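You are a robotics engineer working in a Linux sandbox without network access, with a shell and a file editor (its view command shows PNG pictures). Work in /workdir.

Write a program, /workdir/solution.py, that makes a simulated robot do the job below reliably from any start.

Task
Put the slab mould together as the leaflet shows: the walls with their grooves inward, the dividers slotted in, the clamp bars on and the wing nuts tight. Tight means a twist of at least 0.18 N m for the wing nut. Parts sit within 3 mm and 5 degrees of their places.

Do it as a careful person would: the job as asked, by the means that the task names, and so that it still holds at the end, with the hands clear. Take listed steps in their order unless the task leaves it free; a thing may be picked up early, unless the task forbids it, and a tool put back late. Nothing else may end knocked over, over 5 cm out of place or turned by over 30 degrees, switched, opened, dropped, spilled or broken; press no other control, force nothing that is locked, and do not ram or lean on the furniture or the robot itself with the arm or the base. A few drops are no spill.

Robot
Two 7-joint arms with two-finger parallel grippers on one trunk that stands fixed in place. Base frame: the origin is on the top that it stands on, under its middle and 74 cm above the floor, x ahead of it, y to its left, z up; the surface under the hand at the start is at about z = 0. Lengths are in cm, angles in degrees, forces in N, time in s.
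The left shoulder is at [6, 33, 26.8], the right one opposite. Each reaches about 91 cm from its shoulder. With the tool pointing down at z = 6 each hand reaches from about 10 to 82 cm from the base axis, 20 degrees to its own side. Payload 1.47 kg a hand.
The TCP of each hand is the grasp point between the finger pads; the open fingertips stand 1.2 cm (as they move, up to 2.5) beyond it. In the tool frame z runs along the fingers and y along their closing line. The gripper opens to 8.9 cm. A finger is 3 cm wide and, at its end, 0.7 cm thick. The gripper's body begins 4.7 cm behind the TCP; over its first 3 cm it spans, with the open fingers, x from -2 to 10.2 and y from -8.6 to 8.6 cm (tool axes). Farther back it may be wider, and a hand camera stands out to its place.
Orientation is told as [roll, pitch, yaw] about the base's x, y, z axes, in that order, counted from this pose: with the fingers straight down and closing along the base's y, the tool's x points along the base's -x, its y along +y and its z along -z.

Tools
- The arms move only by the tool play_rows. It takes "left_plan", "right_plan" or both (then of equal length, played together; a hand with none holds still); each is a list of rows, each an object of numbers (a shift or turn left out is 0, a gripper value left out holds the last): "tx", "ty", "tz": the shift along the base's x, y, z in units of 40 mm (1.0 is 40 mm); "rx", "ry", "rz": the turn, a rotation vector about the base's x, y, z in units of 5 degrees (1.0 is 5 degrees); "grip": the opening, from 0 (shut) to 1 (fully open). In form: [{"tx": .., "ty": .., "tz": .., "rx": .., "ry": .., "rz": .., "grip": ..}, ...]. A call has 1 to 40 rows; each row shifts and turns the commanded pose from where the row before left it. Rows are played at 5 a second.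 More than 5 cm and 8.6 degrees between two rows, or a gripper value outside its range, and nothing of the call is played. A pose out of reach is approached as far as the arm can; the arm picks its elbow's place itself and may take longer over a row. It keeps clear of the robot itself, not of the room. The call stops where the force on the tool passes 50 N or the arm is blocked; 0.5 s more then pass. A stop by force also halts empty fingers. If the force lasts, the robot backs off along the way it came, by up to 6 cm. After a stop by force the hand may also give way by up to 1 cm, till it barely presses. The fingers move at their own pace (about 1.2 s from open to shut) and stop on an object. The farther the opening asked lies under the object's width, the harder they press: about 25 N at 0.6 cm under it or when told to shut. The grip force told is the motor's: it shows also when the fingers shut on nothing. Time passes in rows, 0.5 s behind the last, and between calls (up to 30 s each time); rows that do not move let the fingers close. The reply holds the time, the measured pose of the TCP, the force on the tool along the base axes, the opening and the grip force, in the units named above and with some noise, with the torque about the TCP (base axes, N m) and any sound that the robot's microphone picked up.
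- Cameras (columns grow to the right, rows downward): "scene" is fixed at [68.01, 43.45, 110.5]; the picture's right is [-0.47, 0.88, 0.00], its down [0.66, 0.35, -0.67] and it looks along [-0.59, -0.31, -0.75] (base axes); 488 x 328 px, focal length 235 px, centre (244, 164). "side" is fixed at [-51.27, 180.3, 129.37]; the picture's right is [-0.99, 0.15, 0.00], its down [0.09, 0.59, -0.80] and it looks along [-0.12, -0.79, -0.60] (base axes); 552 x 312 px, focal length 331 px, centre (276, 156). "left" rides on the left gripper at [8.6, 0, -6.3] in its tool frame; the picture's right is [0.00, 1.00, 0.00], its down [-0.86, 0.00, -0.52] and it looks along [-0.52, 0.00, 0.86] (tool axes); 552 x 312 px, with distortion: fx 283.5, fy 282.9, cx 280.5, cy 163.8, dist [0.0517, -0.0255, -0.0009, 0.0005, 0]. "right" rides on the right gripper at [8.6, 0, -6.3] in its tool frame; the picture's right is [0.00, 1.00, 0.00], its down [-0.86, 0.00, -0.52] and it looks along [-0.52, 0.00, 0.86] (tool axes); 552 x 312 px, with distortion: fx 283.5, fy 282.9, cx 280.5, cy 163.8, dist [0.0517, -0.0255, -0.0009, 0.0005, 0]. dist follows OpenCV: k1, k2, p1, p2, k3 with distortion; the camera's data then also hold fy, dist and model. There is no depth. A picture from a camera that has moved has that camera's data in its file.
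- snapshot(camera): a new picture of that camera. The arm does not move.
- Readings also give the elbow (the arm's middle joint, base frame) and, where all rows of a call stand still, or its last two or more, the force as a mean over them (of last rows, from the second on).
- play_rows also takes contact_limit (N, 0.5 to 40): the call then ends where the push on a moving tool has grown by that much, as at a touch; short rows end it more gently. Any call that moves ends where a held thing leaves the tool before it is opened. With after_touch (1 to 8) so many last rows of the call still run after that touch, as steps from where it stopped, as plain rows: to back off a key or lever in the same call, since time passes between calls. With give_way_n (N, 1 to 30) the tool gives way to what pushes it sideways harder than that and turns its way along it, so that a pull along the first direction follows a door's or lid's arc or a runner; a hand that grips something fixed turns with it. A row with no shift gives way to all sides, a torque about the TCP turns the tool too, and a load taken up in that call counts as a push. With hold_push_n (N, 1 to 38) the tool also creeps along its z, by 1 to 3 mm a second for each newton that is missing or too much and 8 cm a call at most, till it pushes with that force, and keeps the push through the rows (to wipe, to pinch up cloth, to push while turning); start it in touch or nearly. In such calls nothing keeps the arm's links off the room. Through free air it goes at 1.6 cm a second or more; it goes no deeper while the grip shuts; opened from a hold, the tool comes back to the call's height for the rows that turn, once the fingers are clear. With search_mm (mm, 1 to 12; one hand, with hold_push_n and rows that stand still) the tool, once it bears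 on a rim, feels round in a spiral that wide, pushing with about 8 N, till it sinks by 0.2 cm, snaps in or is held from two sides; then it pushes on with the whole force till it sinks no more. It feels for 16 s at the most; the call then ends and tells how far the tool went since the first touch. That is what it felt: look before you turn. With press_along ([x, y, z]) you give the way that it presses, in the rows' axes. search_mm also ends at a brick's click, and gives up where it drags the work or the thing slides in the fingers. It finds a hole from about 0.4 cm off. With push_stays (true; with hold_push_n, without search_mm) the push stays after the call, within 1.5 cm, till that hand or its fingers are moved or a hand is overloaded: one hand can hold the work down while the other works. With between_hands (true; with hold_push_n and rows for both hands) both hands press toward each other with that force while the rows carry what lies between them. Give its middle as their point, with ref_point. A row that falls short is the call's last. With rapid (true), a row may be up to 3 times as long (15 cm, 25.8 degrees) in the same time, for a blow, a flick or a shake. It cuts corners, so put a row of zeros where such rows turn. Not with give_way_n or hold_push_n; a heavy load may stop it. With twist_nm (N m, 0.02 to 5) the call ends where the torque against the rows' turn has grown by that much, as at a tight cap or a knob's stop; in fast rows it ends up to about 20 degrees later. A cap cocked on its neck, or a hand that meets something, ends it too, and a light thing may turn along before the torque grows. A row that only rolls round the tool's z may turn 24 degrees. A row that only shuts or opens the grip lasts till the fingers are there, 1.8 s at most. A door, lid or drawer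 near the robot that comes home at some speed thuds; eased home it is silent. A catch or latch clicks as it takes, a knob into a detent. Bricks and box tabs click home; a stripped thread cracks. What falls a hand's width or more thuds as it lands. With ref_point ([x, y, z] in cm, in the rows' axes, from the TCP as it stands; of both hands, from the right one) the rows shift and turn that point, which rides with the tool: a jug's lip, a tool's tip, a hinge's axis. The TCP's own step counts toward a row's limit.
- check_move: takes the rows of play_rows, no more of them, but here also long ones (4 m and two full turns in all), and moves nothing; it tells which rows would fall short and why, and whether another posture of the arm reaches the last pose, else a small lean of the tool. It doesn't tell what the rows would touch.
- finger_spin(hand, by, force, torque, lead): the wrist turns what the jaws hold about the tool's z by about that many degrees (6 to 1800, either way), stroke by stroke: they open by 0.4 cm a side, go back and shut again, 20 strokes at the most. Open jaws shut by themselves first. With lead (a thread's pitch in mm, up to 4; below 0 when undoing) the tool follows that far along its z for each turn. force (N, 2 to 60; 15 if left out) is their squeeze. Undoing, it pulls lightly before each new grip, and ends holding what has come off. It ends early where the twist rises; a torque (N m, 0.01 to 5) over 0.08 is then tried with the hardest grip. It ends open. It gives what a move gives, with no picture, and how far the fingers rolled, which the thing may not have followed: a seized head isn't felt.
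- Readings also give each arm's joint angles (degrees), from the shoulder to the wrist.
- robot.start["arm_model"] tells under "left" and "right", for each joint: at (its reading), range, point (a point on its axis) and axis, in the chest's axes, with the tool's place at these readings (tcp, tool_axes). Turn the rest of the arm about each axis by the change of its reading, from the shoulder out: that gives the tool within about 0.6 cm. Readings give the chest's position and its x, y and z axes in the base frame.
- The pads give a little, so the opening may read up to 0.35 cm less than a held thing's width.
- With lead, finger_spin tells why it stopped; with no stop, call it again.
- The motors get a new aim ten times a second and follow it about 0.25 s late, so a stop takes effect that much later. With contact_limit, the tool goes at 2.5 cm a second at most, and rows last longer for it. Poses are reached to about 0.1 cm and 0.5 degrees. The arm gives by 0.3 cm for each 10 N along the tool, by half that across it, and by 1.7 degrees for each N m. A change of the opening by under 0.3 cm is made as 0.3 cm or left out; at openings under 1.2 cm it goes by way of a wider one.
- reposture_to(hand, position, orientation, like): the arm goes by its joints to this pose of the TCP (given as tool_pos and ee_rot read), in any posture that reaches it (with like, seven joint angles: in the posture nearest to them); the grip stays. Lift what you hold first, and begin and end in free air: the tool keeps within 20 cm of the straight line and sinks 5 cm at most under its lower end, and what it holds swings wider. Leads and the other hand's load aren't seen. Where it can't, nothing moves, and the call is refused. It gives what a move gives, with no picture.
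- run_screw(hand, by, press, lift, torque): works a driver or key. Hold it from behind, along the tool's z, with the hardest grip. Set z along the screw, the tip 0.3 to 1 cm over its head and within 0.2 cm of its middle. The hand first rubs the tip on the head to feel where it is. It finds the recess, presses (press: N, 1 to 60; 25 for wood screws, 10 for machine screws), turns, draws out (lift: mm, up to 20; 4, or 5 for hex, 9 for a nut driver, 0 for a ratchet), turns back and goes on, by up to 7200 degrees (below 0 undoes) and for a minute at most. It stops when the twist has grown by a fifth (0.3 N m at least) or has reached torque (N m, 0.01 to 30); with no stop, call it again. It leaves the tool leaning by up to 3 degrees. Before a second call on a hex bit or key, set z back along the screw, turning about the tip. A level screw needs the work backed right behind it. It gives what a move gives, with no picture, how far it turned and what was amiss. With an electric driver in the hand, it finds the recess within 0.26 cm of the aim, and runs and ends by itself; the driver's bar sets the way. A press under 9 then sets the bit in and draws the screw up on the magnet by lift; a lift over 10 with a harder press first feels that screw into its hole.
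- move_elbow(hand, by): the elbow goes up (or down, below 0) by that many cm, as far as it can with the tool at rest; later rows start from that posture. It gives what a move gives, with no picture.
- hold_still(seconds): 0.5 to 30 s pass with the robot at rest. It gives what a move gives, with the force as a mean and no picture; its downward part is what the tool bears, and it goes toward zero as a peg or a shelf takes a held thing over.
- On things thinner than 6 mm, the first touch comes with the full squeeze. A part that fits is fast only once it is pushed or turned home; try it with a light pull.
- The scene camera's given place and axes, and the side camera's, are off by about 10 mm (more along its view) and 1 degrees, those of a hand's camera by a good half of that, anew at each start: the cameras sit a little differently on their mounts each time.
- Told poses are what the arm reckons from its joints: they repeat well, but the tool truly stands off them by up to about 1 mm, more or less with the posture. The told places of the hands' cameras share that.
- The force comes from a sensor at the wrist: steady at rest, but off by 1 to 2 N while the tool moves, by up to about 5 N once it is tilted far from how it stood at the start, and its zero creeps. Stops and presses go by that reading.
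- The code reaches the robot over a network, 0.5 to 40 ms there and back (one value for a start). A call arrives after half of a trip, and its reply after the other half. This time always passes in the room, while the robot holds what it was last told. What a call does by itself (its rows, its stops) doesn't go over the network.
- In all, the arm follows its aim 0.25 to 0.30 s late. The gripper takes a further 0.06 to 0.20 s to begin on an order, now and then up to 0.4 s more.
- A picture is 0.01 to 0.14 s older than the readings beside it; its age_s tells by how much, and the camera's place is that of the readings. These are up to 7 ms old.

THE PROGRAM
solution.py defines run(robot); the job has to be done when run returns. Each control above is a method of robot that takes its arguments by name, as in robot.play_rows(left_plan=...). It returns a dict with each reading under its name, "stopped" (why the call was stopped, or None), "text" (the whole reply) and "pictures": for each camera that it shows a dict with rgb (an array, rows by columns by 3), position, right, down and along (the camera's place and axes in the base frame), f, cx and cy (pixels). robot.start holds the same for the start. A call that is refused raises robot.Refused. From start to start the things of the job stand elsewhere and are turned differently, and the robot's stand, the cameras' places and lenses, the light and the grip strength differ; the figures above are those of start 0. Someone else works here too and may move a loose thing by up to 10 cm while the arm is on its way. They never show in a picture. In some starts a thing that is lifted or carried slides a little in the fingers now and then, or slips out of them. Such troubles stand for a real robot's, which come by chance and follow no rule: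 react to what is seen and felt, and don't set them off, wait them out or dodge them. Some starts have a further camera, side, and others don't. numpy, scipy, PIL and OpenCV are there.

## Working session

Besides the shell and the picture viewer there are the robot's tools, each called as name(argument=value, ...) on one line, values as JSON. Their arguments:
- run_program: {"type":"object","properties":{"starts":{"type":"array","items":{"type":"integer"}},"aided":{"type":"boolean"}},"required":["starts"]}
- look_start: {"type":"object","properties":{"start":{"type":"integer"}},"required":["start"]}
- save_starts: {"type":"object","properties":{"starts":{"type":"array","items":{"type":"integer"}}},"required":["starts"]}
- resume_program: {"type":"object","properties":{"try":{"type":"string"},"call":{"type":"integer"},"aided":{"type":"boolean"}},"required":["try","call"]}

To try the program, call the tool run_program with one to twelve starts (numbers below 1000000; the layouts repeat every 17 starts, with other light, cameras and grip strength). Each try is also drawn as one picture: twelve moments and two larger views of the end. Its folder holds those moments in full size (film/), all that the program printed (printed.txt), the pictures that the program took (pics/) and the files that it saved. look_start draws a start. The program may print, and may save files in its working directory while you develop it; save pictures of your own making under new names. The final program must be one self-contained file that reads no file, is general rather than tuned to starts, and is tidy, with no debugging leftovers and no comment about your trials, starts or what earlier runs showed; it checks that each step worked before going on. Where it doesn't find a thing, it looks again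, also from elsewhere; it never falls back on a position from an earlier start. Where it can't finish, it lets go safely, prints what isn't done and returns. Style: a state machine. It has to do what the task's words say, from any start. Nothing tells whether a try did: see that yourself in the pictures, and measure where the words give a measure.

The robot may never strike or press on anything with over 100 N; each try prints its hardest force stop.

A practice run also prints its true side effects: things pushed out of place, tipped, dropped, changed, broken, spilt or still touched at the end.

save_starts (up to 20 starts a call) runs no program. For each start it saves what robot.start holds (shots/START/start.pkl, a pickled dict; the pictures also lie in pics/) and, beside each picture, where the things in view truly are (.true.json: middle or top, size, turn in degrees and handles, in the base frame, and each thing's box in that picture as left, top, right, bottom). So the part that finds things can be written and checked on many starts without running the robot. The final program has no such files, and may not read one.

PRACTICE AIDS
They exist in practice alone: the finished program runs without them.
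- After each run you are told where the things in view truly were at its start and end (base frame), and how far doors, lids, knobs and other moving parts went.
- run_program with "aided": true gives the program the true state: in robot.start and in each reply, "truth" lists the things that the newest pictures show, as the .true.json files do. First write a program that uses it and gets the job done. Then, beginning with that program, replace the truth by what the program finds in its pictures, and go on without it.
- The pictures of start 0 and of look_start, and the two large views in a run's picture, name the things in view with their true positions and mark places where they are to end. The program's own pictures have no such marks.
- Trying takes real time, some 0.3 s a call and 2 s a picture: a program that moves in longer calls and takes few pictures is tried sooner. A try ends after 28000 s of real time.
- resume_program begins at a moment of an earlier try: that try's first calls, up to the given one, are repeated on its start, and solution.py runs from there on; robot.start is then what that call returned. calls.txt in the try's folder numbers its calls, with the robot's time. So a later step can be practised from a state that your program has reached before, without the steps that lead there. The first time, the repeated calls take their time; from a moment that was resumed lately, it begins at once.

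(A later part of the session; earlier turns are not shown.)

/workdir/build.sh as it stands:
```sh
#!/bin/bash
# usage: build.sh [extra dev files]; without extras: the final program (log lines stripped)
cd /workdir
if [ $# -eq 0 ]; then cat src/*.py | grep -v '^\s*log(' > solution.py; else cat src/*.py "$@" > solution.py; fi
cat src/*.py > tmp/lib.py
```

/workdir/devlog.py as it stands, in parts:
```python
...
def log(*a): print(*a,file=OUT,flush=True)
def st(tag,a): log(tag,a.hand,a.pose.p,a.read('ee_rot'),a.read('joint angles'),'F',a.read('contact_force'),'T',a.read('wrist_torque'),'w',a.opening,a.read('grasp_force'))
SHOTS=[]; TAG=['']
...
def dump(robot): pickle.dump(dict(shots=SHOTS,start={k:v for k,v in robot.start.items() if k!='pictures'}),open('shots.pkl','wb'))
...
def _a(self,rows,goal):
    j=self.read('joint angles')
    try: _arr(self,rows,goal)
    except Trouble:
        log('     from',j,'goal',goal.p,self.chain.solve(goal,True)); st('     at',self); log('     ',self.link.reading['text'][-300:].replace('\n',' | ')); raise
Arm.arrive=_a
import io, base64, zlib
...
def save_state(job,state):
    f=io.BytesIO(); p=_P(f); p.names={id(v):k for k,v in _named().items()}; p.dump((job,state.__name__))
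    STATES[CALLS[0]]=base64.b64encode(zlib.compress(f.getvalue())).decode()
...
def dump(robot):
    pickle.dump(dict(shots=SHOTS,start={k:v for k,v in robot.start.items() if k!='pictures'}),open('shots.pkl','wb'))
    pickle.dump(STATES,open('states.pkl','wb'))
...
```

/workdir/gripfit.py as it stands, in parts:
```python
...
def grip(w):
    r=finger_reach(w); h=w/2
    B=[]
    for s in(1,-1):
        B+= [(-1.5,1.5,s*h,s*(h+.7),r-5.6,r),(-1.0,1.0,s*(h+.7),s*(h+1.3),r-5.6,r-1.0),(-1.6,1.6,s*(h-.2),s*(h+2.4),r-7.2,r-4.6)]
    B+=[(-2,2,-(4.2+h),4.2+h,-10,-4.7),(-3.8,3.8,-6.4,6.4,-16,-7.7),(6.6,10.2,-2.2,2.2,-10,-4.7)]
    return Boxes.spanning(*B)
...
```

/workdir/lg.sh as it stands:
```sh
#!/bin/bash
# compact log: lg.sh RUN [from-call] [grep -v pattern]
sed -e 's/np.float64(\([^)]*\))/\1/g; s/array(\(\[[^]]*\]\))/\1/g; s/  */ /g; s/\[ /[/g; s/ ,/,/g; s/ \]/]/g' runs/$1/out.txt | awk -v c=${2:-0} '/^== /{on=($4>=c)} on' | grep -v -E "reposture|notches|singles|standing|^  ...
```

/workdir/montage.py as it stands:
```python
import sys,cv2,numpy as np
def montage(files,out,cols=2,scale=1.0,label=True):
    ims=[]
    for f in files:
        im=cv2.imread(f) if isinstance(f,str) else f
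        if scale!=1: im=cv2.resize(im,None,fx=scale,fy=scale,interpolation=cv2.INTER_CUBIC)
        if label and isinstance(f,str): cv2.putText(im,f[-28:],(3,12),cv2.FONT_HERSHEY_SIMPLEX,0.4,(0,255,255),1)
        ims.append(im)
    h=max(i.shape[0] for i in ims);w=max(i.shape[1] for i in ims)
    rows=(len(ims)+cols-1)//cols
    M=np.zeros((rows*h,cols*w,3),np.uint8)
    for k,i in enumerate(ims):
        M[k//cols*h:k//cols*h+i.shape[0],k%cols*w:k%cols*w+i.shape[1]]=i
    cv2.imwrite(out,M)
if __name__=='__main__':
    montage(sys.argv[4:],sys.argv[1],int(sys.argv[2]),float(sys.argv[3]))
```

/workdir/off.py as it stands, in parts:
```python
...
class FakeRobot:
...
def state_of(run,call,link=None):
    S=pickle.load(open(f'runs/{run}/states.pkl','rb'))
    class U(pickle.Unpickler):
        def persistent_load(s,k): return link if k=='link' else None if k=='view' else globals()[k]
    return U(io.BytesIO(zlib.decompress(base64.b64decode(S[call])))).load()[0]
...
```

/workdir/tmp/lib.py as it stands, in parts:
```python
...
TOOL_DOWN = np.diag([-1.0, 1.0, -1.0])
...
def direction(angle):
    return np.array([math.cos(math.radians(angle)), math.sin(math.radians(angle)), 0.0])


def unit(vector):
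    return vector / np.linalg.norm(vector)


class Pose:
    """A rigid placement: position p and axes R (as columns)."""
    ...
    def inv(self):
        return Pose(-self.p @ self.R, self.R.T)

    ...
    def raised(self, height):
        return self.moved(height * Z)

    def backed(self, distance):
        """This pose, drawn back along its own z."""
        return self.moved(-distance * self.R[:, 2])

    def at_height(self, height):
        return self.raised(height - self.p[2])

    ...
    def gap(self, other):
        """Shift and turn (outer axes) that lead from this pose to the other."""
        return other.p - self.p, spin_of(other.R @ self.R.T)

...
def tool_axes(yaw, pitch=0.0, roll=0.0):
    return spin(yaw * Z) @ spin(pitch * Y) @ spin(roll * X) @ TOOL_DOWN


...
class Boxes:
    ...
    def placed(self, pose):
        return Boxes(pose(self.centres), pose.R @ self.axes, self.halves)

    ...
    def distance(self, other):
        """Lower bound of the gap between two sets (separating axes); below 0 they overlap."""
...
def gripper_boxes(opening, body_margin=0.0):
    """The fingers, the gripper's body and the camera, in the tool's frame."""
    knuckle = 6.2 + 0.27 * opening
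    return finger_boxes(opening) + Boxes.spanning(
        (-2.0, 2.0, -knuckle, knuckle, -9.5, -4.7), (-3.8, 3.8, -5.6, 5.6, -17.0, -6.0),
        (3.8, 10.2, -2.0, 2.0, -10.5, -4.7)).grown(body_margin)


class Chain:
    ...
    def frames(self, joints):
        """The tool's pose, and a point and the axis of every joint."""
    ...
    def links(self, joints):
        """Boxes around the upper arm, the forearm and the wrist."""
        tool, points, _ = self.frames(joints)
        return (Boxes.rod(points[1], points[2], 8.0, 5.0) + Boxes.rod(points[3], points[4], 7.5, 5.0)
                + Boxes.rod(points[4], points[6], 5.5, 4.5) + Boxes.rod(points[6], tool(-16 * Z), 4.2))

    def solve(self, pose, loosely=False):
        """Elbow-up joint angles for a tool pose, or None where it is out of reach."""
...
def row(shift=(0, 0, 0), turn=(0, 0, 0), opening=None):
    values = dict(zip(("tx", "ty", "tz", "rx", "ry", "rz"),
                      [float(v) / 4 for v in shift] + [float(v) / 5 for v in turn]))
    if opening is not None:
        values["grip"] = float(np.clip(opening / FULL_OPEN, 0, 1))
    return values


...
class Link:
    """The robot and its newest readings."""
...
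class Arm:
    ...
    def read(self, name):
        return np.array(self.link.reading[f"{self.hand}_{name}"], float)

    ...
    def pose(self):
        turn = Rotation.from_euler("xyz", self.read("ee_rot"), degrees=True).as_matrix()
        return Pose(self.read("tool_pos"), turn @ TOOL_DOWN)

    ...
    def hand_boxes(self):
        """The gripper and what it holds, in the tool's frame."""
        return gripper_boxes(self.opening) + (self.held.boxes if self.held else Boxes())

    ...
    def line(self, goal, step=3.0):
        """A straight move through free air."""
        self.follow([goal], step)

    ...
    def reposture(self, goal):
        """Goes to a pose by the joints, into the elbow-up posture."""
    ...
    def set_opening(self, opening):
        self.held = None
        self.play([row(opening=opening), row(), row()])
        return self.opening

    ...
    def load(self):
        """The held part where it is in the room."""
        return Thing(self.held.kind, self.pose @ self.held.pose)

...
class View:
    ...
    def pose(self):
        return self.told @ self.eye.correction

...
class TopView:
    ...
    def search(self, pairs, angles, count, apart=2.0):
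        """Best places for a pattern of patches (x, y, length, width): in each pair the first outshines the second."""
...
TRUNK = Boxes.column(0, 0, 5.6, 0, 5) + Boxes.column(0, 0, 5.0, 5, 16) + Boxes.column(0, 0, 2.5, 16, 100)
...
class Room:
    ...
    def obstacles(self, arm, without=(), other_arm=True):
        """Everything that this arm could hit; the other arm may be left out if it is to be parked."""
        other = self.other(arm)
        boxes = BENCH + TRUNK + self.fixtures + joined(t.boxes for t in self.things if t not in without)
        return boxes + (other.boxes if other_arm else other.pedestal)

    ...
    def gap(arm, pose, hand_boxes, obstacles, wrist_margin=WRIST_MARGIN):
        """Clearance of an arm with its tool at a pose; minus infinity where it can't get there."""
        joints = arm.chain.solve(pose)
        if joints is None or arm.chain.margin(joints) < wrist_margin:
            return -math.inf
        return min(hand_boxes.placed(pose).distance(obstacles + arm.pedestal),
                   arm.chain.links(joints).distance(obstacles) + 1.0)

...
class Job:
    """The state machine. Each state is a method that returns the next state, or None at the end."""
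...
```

```bash
cd /workdir && cat > exp6.py <<'E'
import re
def run(robot):
    job=Job(robot); L,R=job.arms; link=L.link; rng=np.random.default_rng(1); DATA=[]
    def go(a,p): a.reposture(p)
    L.set_opening(3.0)
    for az in (-85,-25,-135):
        R.line(R.pose.at_height(36))
        go(R,Pose(R.chain.shoulder*[1,1,0]+32*direction(az)+34*Z,tool_axes(az+180))) if az!=-135 else R.line(Pose(R.chain.shoulder*[1,1,0]+32*direction(-60)+34*Z,tool_axes(-60+180)))
        if az==-135: go(R,Pose(R.chain.shoulder*[1,1,0]+32*direction(az)+34*Z,tool_axes(az+180)))
        for yaw in (0,60,150,240):
            go(L,Pose([36,0,30],tool_axes(yaw+(0 if yaw else 0))))
            for k in range(22):
                z=rng.uniform(4,34); kind=k%4
                if kind<2: a=rng.uniform(0,100); end=np.r_[R.chain.shoulder[:2],z]; start=end+28*direction(a)
                elif kind==2: a=rng.uniform(-10,90); end=np.r_[0,0,z]; start=end+28*direction(a)
                else: a=rng.uniform(-60,30); end=np.r_[L.chain.shoulder[:2],z]; start=end+30*direction(a)
                n=28; rows=[row(start-L.pose.p)]+[row((end-start)/n)]*n
                t=robot.check_move(left_plan=rows)['text']; m=re.search(r'\(row (\d+): ([^;]*); short by ([\d.]+) cm',t)
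                if not m: continue
                i=int(m.group(1))
                if i==1: continue
                d=unit(end-start); p=start+(end-start)*(i-1)/n-float(m.group(3))*d
                DATA.append(dict(kind=kind,az=az,yaw=yaw,p=p,R=L.pose.R,why=m.group(2),rj=R.read('joint angles'),rp=(R.pose.p,R.pose.R),d=d))
    pickle.dump(DATA,open('probe.pkl','wb'))
E
./build.sh devlog.py exp6.py
```

```text
(no output)
```

run_program(starts=[0])

```text
start 0: the program ran to its end; ended at 53 s after 284 calls; force stops 0; side effects: none; picture: runs/017_start0/film.png
truly, at the start (base frame, cm): slab mould base middle [28.8, -4.2, 4.7], turned 179.0 degrees; long wall middle [35.9, 20.0, 3.3], turned -180.0 degrees; short wall middle [35.9, 30.0, 3.3], turned -180.0 degrees; one-slot divider middle [35.9, -23.9, 3.0], turned -180.0 degrees; clamp bar middle [32.9, -32.4, 1.4], turned -180.0 degrees; long wall middle [35.9, 15.0, 3.3], turned -180.0 degrees; short wall middle [35.9, 25.0, 3.3], turned -180.0 degrees; one-slot divider middle [35.9, -27.6, 3.0], turned -180.0 degrees; clamp bar middle [32.9, -37.6, 1.4], turned -180.0 degrees; two-slot divider middle [35.9, -20.2, 3.0], turned -180.0 degrees; wing nut middle [45.4, 34.6, 0.6], turned 52.0 degrees; wing nut middle [44.7, 7.8, 0.6], turned -144.0 degrees; wing nut middle [36.7, 36.7, 0.6], turned 69.0 degrees; parts holder middle [32.9, -29.2, 1.0], turned -90.0 degrees; leaflet middle [58.6, -2.1, 13.3], turned -90.0 degrees; parts holder middle [32.9, 22.5, 1.0], turned -90.0 degrees
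truly, at the end (base frame, cm): slab mould base middle [28.8, -4.2, 4.7], turned 179.0 degrees; long wall middle [35.9, 20.0, 3.3], turned -180.0 degrees; short wall middle [35.9, 30.0, 3.3], turned -180.0 degrees; one-slot divider middle [35.9, -23.9, 3.0], turned -180.0 degrees; clamp bar middle [32.9, -32.4, 1.4], turned -180.0 degrees; long wall middle [35.9, 15.0, 3.3], turned -180.0 degrees; short wall middle [35.9, 25.0, 3.3], turned -180.0 degrees; one-slot divider middle [35.9, -27.6, 3.0], turned -180.0 degrees; clamp bar middle [32.9, -37.6, 1.4], turned -180.0 degrees; two-slot divider middle [35.9, -20.2, 3.0], turned -180.0 degrees; wing nut middle [8.0, 6.3, 0.6], turned 53.0 degrees; wing nut middle [45.4, 34.6, 0.6], turned 52.0 degrees; wing nut middle [44.7, 7.8, 0.6], turned -144.0 degrees; wing nut middle [36.7, 36.7, 0.6], turned 69.0 degrees; leaflet middle [58.6, -2.1, 13.3], turned -90.0 degrees; parts holder middle [32.9, 22.5, 1.0], turned -90.0 degrees
```

```bash
cd /workdir && cat > t16.py <<'E'
exec(open('off.py').read())
from collections import Counter
D=pickle.load(open('runs/017_start0/probe.pkl','rb')); job=Job(FakeRobot(pickle.load(open('shots/0/start.pkl','rb')))); L,R=job.arms
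print(Counter(d['why'] for d in D))
rows=[]
for d in D:
    p=Pose(d['p'],d['R']); j=L.chain.solve(p,True)
    if j is None or 'meet' not in d['why']: continue
    h=gripper_boxes(3.0).placed(p); l=L.chain.links(j); ol=R.chain.links(d['rj'])+gripper_boxes(8.87).placed(Pose(*d['rp']))
    c=[h.distance(R.pedestal+ol),l.distance(R.pedestal+ol),h.distance(TRUNK),l.distance(TRUNK),h.distance(L.pedestal)]
    rows.append((d['why'][14:],round(min(c),1),d['kind'],d['az'],d['yaw'],d['p'].round(0),np.round(c,1)))
for w in sorted({r[0] for r in rows}):
    rr=sorted([r for r in rows if r[0]==w],key=lambda r:-r[1]); print(w,len(rr),[r[1] for r in rr[::max(1,len(rr)//12)]])
    for r in rr[:7]: print('   ',*r[1:])
E
python t16.py | sed 's/np.float64//g'
```

```text
Counter({'the arm would meet the other arm': 129, "the arm would meet the robot's body": 87, 'joint 2, 4 at its end (1 is at the shoulder)': 12})
meet the other arm 129 [4.3, 0.9, -0.0, -0.5, -1.5, -2.4, -2.9, -3.7, -4.3, -4.7, -5.5, -6.6, -8.1]
    4.3 0 -25 0 [ 23. -19.  21.] [ 4.3  5.3 15.7  5.6 36.6]
    2.4 0 -25 60 [ 15. -10.  17.] [ 6.2  7.5  5.6  2.4 21.5]
    2.2 1 -25 150 [ 16. -15.  23.] [ 5.3  3.5 13.   2.2 33.8]
    2.2 1 -25 240 [ 17. -17.  16.] [ 6.8  2.2 10.3  2.6 26.5]
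    1.9 1 -85 0 [ 26. -23.  22.] [ 3.   1.9 17.6  6.5 40.4]
    1.9 0 -25 240 [ 16. -17.  23.] [ 6.6  1.9 11.9  2.1 26.9]
    1.6 1 -25 0 [ 16. -17.  24.] [ 3.3  1.6 13.   2.2 34.6]
meet the robot's body 87 [0.7, -0.3, -1.2, -1.4, -1.7, -2.1, -2.4, -2.8, -3.5, -4.2, -5.9, -6.8, -7.6]
    0.7 3 -135 0 [24. 32. 18.] [39.6 34.3 22.  18.7  0.7]
    0.5 3 -25 0 [24. 31. 20.] [48.8 42.4 21.6 18.9  0.5]
    0.5 3 -135 150 [18. 27. 13.] [34.  29.3 19.5 18.3  0.5]
    -0.0 3 -135 150 [18. 29. 15.] [34.6 29.9 21.4 19.  -0. ]
    -0.1 3 -25 0 [15. 32. 28.] [48.2 41.9 21.2 18.8 -0.1]
    -0.3 3 -85 0 [15. 29. 29.] [31.3 28.8 18.9 18.7 -0.3]
    -0.3 3 -25 150 [18. 30. 21.] [45.9 44.2 22.2 19.2 -0.3]
```

```bash
cd /workdir && python - <<'E'
def sub(f,a,b):
    s=open(f).read(); assert s.count(a)>=1,(f,a); open(f,'w').write(s.replace(a,b,1))
sub('devlog.py',"p.dump((job,state.__name__))","job.reading={k:x for k,x in job.arms[0].link.reading.items() if k not in('pictures','text','truth')}; p.dump((job,state.__name__))")
sub('devlog.py',"log('     ',self.link.reading['text'][-300:].replace('\\n',' | ')); raise","log('     ',said(self.link.reading['text'])); raise")
open('devlog.py','a').write('''def said(t): return ' | '.join(l for l in t.split('\\n') if not l.startswith(('left_','right_','chest','clock')) and 'joints allow' not in l)[:400]
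''')
open('off.py','a').write('''
def job_at(run,call):
    D=pickle.load(open(f'runs/{run}/shots.pkl','rb')); link=Link(FakeRobot(D['start'])); job=state_of(run,call,link)
    link.reading.update(getattr(job,'reading',{})); return job
def put(arm,pose,opening=None):
    r=arm.link.reading; r[arm.hand+'_tool_pos']=pose.p; r[arm.hand+'_ee_rot']=Rotation.from_matrix(pose.R@TOOL_DOWN).as_euler('xyz',degrees=True); r[arm.hand+'_joint angles']=arm.chain.solve(pose,True)
    if opening is not None: r[arm.hand+'_gripper_width']=opening
''')
E
cat > tmp/d1.py <<'E'
exec(open('off.py').read())
job=job_at('015_start2',482); L,R=job.arms; room=job.room; P=job.plan
put(L,P.meetings[0]@L.held.pose.inv(),3.5); put(R,Pose(R.chain.shoulder*[1,1,0]+32*direction(-85)+34*Z,tool_axes(-85+180)),1.5)
goal=(L.load.pose@P.holds[1].grip.pose).backed(7)
print(L.pose.p,L.pose.R.T,L.read('joint angles')); print(goal.p,goal.R.T,R.chain.solve(goal))
ob=room.obstacles(R)
for dz in range(0,30,4):
    g=goal.raised(dz); print(dz,room.gap(R,g,R.hand_boxes,ob,2),R.hand_boxes.placed(g).distance(L.boxes),R.chain.solve(g,True))
first,last=R.chain.solve(R.pose),R.chain.solve(goal)
for s in np.linspace(0,1,12):
    v=R.chain.frames(first+s*(last-first))[0]; print(v.p.round(0),v.R[:,2].round(1),[round(room.gap(R,v.at_height(h),R.hand_boxes,ob,2),1) for h in (22,28,34,42,50)])
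E
python tmp/d1.py
```

```text
[40.112 30.191 10.596] [[ 0.03  -0.501  0.865]
 [-0.998  0.033  0.054]
 [-0.055 -0.865 -0.499]] [ -25.756   12.116    0.     137.365   50.59    77.672 -149.513]
[40.014 19.885 15.026] [[-0.998  0.033  0.054]
 [ 0.063  0.512  0.857]
 [ 0.     0.859 -0.513]] [ 50.461  21.538   0.    116.279 105.026  34.404 142.658]
0 4.30652653905954 6.034116651689899 [ 50.461  21.538   0.    116.279 105.026  34.404 142.658]
4 6.9156945744366505 6.9156945744366505 [ 50.719  16.954   0.    116.648  99.15   33.366 149.956]
8 6.070957064487391 6.070957064487391 [ 50.865  12.796   0.    116.508  92.659  32.8   157.815]
12 8.121785023313201 8.121785023313201 [ 50.842   9.173   0.    115.717  85.84   32.888 165.912]
16 -inf 10.172612991347837 [ 50.642   6.081   0.    114.283  78.899  33.654 174.078]
20 -inf 13.176223183489329 [  50.286    3.637    0.     112.031   72.217   35.136 -178.029]
24 13.42241905401333 13.42241905401333 [  49.795    1.846    0.     108.935   66.006   37.305 -170.574]
28 12.705870885043 12.705870885043 [  49.217    0.758    0.     104.918   60.44    40.101 -163.68 ]
[  9. -65.  34.] [ 0. -0. -1.] [7.8, 6.9, 7.1, 8.7, 11.7]
[ 20. -65.  33.] [ 0.2  0.  -1. ] [10.8, 9.7, 9.4, 11.0, 14.1]
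[ 31. -62.  32.] [ 0.3  0.1 -0.9] [14.4, 13.0, 12.7, 13.6, 15.9]
[ 41. -57.  31.] [ 0.4  0.2 -0.9] [15.2, 15.8, 15.9, 15.9, 15.0]
[ 49. -49.  31.] [ 0.4  0.4 -0.8] [14.5, 15.1, 15.5, 15.5, 14.9]
[ 55. -40.  30.] [ 0.4  0.5 -0.7] [9.5, 9.7, 9.7, 9.7, 9.7]
[ 59. -29.  29.] [ 0.4  0.6 -0.7] [-0.8, -0.1, 4.2, 5.5, 5.5]
[ 60. -18.  28.] [ 0.3  0.7 -0.6] [-3.7, -1.4, 3.7, 3.8, 3.8]
[58. -7. 25.] [ 0.3  0.8 -0.5] [-2.7, -0.6, 3.9, 4.8, 4.8]
[55.  3. 23.] [ 0.2  0.8 -0.5] [0.1, 1.7, 5.8, 8.3, 8.3]
[48. 12. 19.] [ 0.1  0.9 -0.5] [5.4, 7.4, 7.8, 13.5, -inf]
[40. 20. 15.] [ 0.   0.9 -0.5] [5.6, 8.6, -inf, 12.9, 11.5]
```

```bash
cd /workdir && ./lg.sh 015_start0 390 "peck|== reg" | head -24; cat > tmp/v1.py <<'E'
import pickle,cv2,sys
sys.path.insert(0,'.')
from montage import montage
D=pickle.load(open(f'runs/{sys.argv[1]}/shots.pkl','rb'))
k=float(sys.argv[2]); ims=[D['shots'][int(i)]['picture']['rgb'][...,::-1].copy() for i in sys.argv[3:]]
montage([cv2.resize(((i/255.)**.75*255).astype('uint8'),None,fx=k,fy=k,interpolation=cv2.INTER_CUBIC) for i in ims],'tmp/m1.png',2 if k>1 else 3)
E
cp tmp/v1.py show.py; python show.py 015_start0 1.4 63 64 65 66
```

```text
== line_up call 390 real 574 clock 767.0 shot 63
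 refit q 0.90 0.86 [36. 5.] [-0.05 -0.033 0. -0. 0. 0.02] [0.006 0.008 0. 0. 0. 0.112]
 mould q 0.96 n 932 [-0.001 -0.002 -0.02 0.065 -0.03 0.023] [0.003 0.003 0.004 0.023 0.03 0.014]
 rest False -0.728 ([-0.5, -1.1, 4.2], [0.37, -0.08, 0.01])
 TROUBLE the one-slot divider did not meet the mould
== line_up call 398 real 592 clock 784.4 shot 64
 refit q 0.74 0.14 [34. 5.] [0.143 0.016 -0. 0. -0. -0.138] [0.042 0.009 0. 0. 0. 0.119]
 mould q 0.86 n 911 [0.019 -0.003 -0.008 0.075 0.029 0.038] [0.003 0.003 0.004 0.023 0.032 0.014]
 rest False -0.915 ([-0.8, 0.1, 4.], [0.37, -0.07, 0.05])
 TROUBLE the one-slot divider did not meet the mould
== line_up call 405 real 606 clock 797.1 shot 65
 refit q 0.71 0.14 [36. 5.] [-0.017 -0.015 -0. 0. -0. -0.177] [0.161 0.008 0. 0. 0. 0.109]
 mould q 0.93 n 859 [-0.021 -0.009 -0.005 0.099 -0.008 -0.02] [0.003 0.004 0.003 0.022 0.029 0.013]
 rest True 0.106 ([-0.7, -0.1, 1.3], [-0.06, -0.07, 0.])
 refit q 0.95 0.86 [34. 5.] [0.081 -0.014 0. -0. 0. -0.084] [0.006 0.009 0. 0. 0. 0.137]
 mould q 0.90 n 627 [-0.006 0.02 -0.002 0.13 -0.062 -0.001] [0.003 0.004 0.003 0.027 0.032 0.015]
 line up ([0.012, -0.096, 0.023], [-0.001, -0.1, 0.083])
 refit q 0.95 0.86 [34. 5.] [0.013 0.018 0. -0. 0. -0.036] [0.006 0.009 0. 0. 0. 0.135]
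 mould q 0.90 n 623 [0.018 -0.042 0.002 -0.095 -0.051 -0.012] [0.003 0.004 0.003 0.028 0.038 0.017]
 line up ([0.025, 0.018, -0.003], [0.099, -0.101, 0.162])
== seat call 435 real 636 clock 831.8 shot 68
 at -0.54 [-0.02 0.041 3.86]
 pressed [0. 0.] 2.12 [[-0.203, 0.298, 1.6], [-0.009, -0.08, 0.03]]
 pressed [0.09 0.] -0.08 [[-0.107, 0.599, 1.3], [-0.08, -0.001, 0.02]]
```

View /workdir/tmp/m1.png

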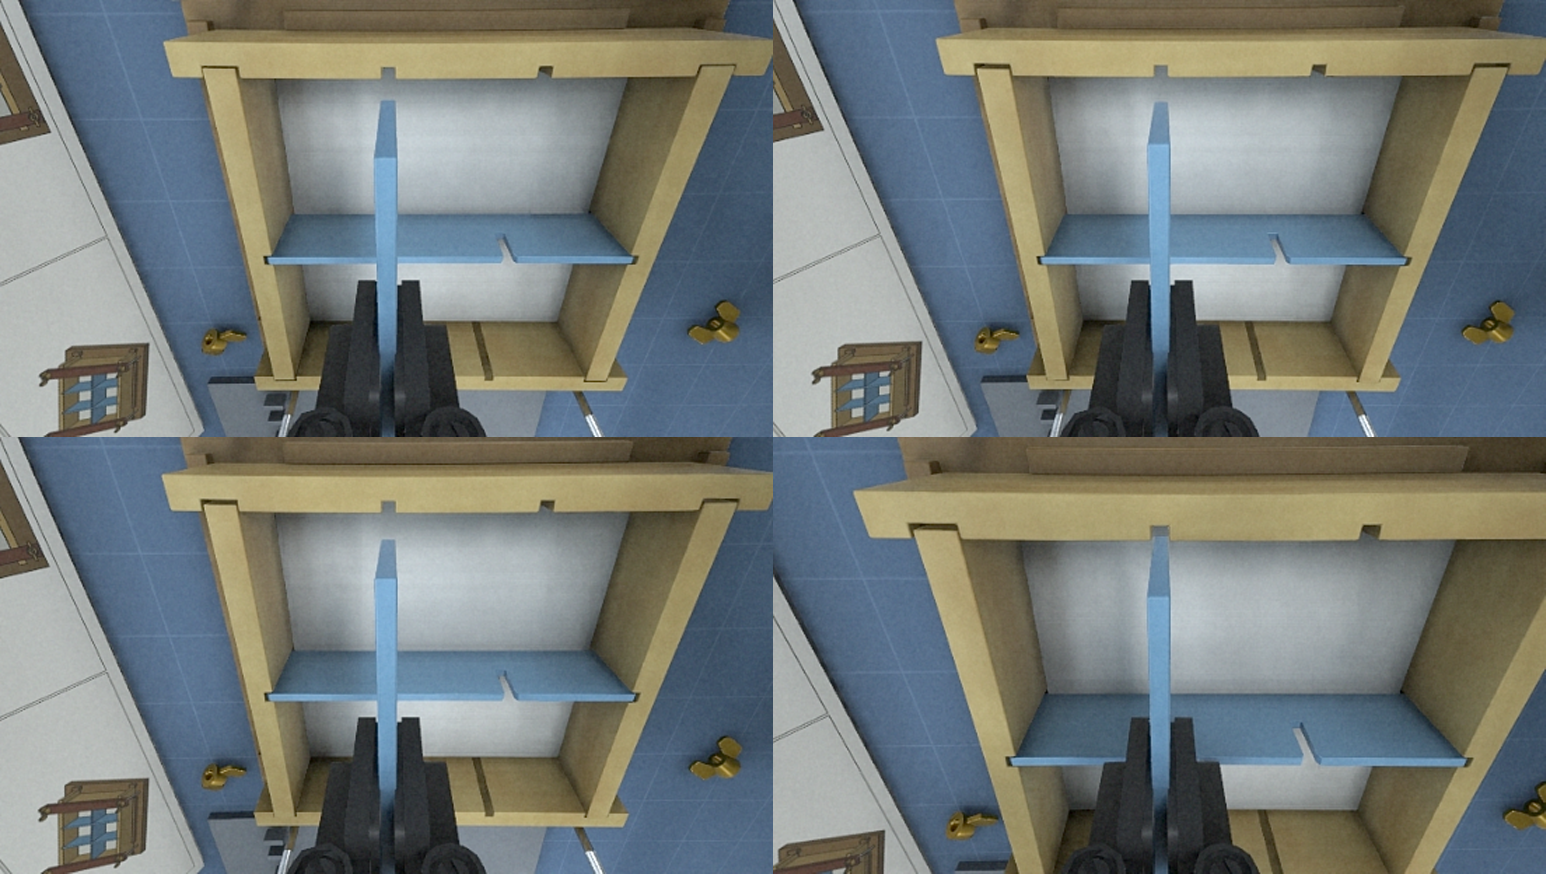

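```bash
cd /workdir && wc -l src/* && cat build.sh res.sh lg.sh
```

```text
   111 src/a_head.py
    82 src/b_boxes.py
   273 src/c_arm.py
   180 src/d_parts.py
   202 src/e_camera.py
   182 src/f_find.py
   115 src/f_nuts.py
   104 src/f_strays.py
    88 src/fa_mould.py
   153 src/g_room.py
   220 src/ga_grips.py
   479 src/h_job.py
  2189 total
#!/bin/bash
# usage: build.sh [extra dev files]; without extras: the final program (log lines stripped)
cd /workdir
if [ $# -eq 0 ]; then cat src/*.py | grep -v '^\s*log(' > solution.py; else cat src/*.py "$@" > solution.py; fi
cat src/*.py > tmp/lib.py
#!/bin/bash
# usage: res.sh RUN CALL [exp]  -> solution.py that resumes there
cd /workdir; python - "$1" "$2" <<'P'
import pickle,sys
S=pickle.load(open(f'runs/{sys.argv[1]}/states.pkl','rb')); c=int(sys.argv[2])
open('tmp/resume.py','w').write(f'\nRESUME=({c},{S[c]!r})\n')
P
./build.sh devlog.py tmp/resume.py ${3:-exp5.py}
#!/bin/bash
# compact log: lg.sh RUN [from-call] [grep -v pattern]
sed -e 's/np.float64(\([^)]*\))/\1/g; s/array(\(\[[^]]*\]\))/\1/g; s/  */ /g; s/\[ /[/g; s/ ,/,/g; s/ \]/]/g' runs/$1/out.txt | awk -v c=${2:-0} '/^== /{on=($4>=c)} on' | grep -v -E "reposture|notches|singles|standing|^ ?$|^== carry${3:+|$3}" | cut -c1-${W:-200}
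```

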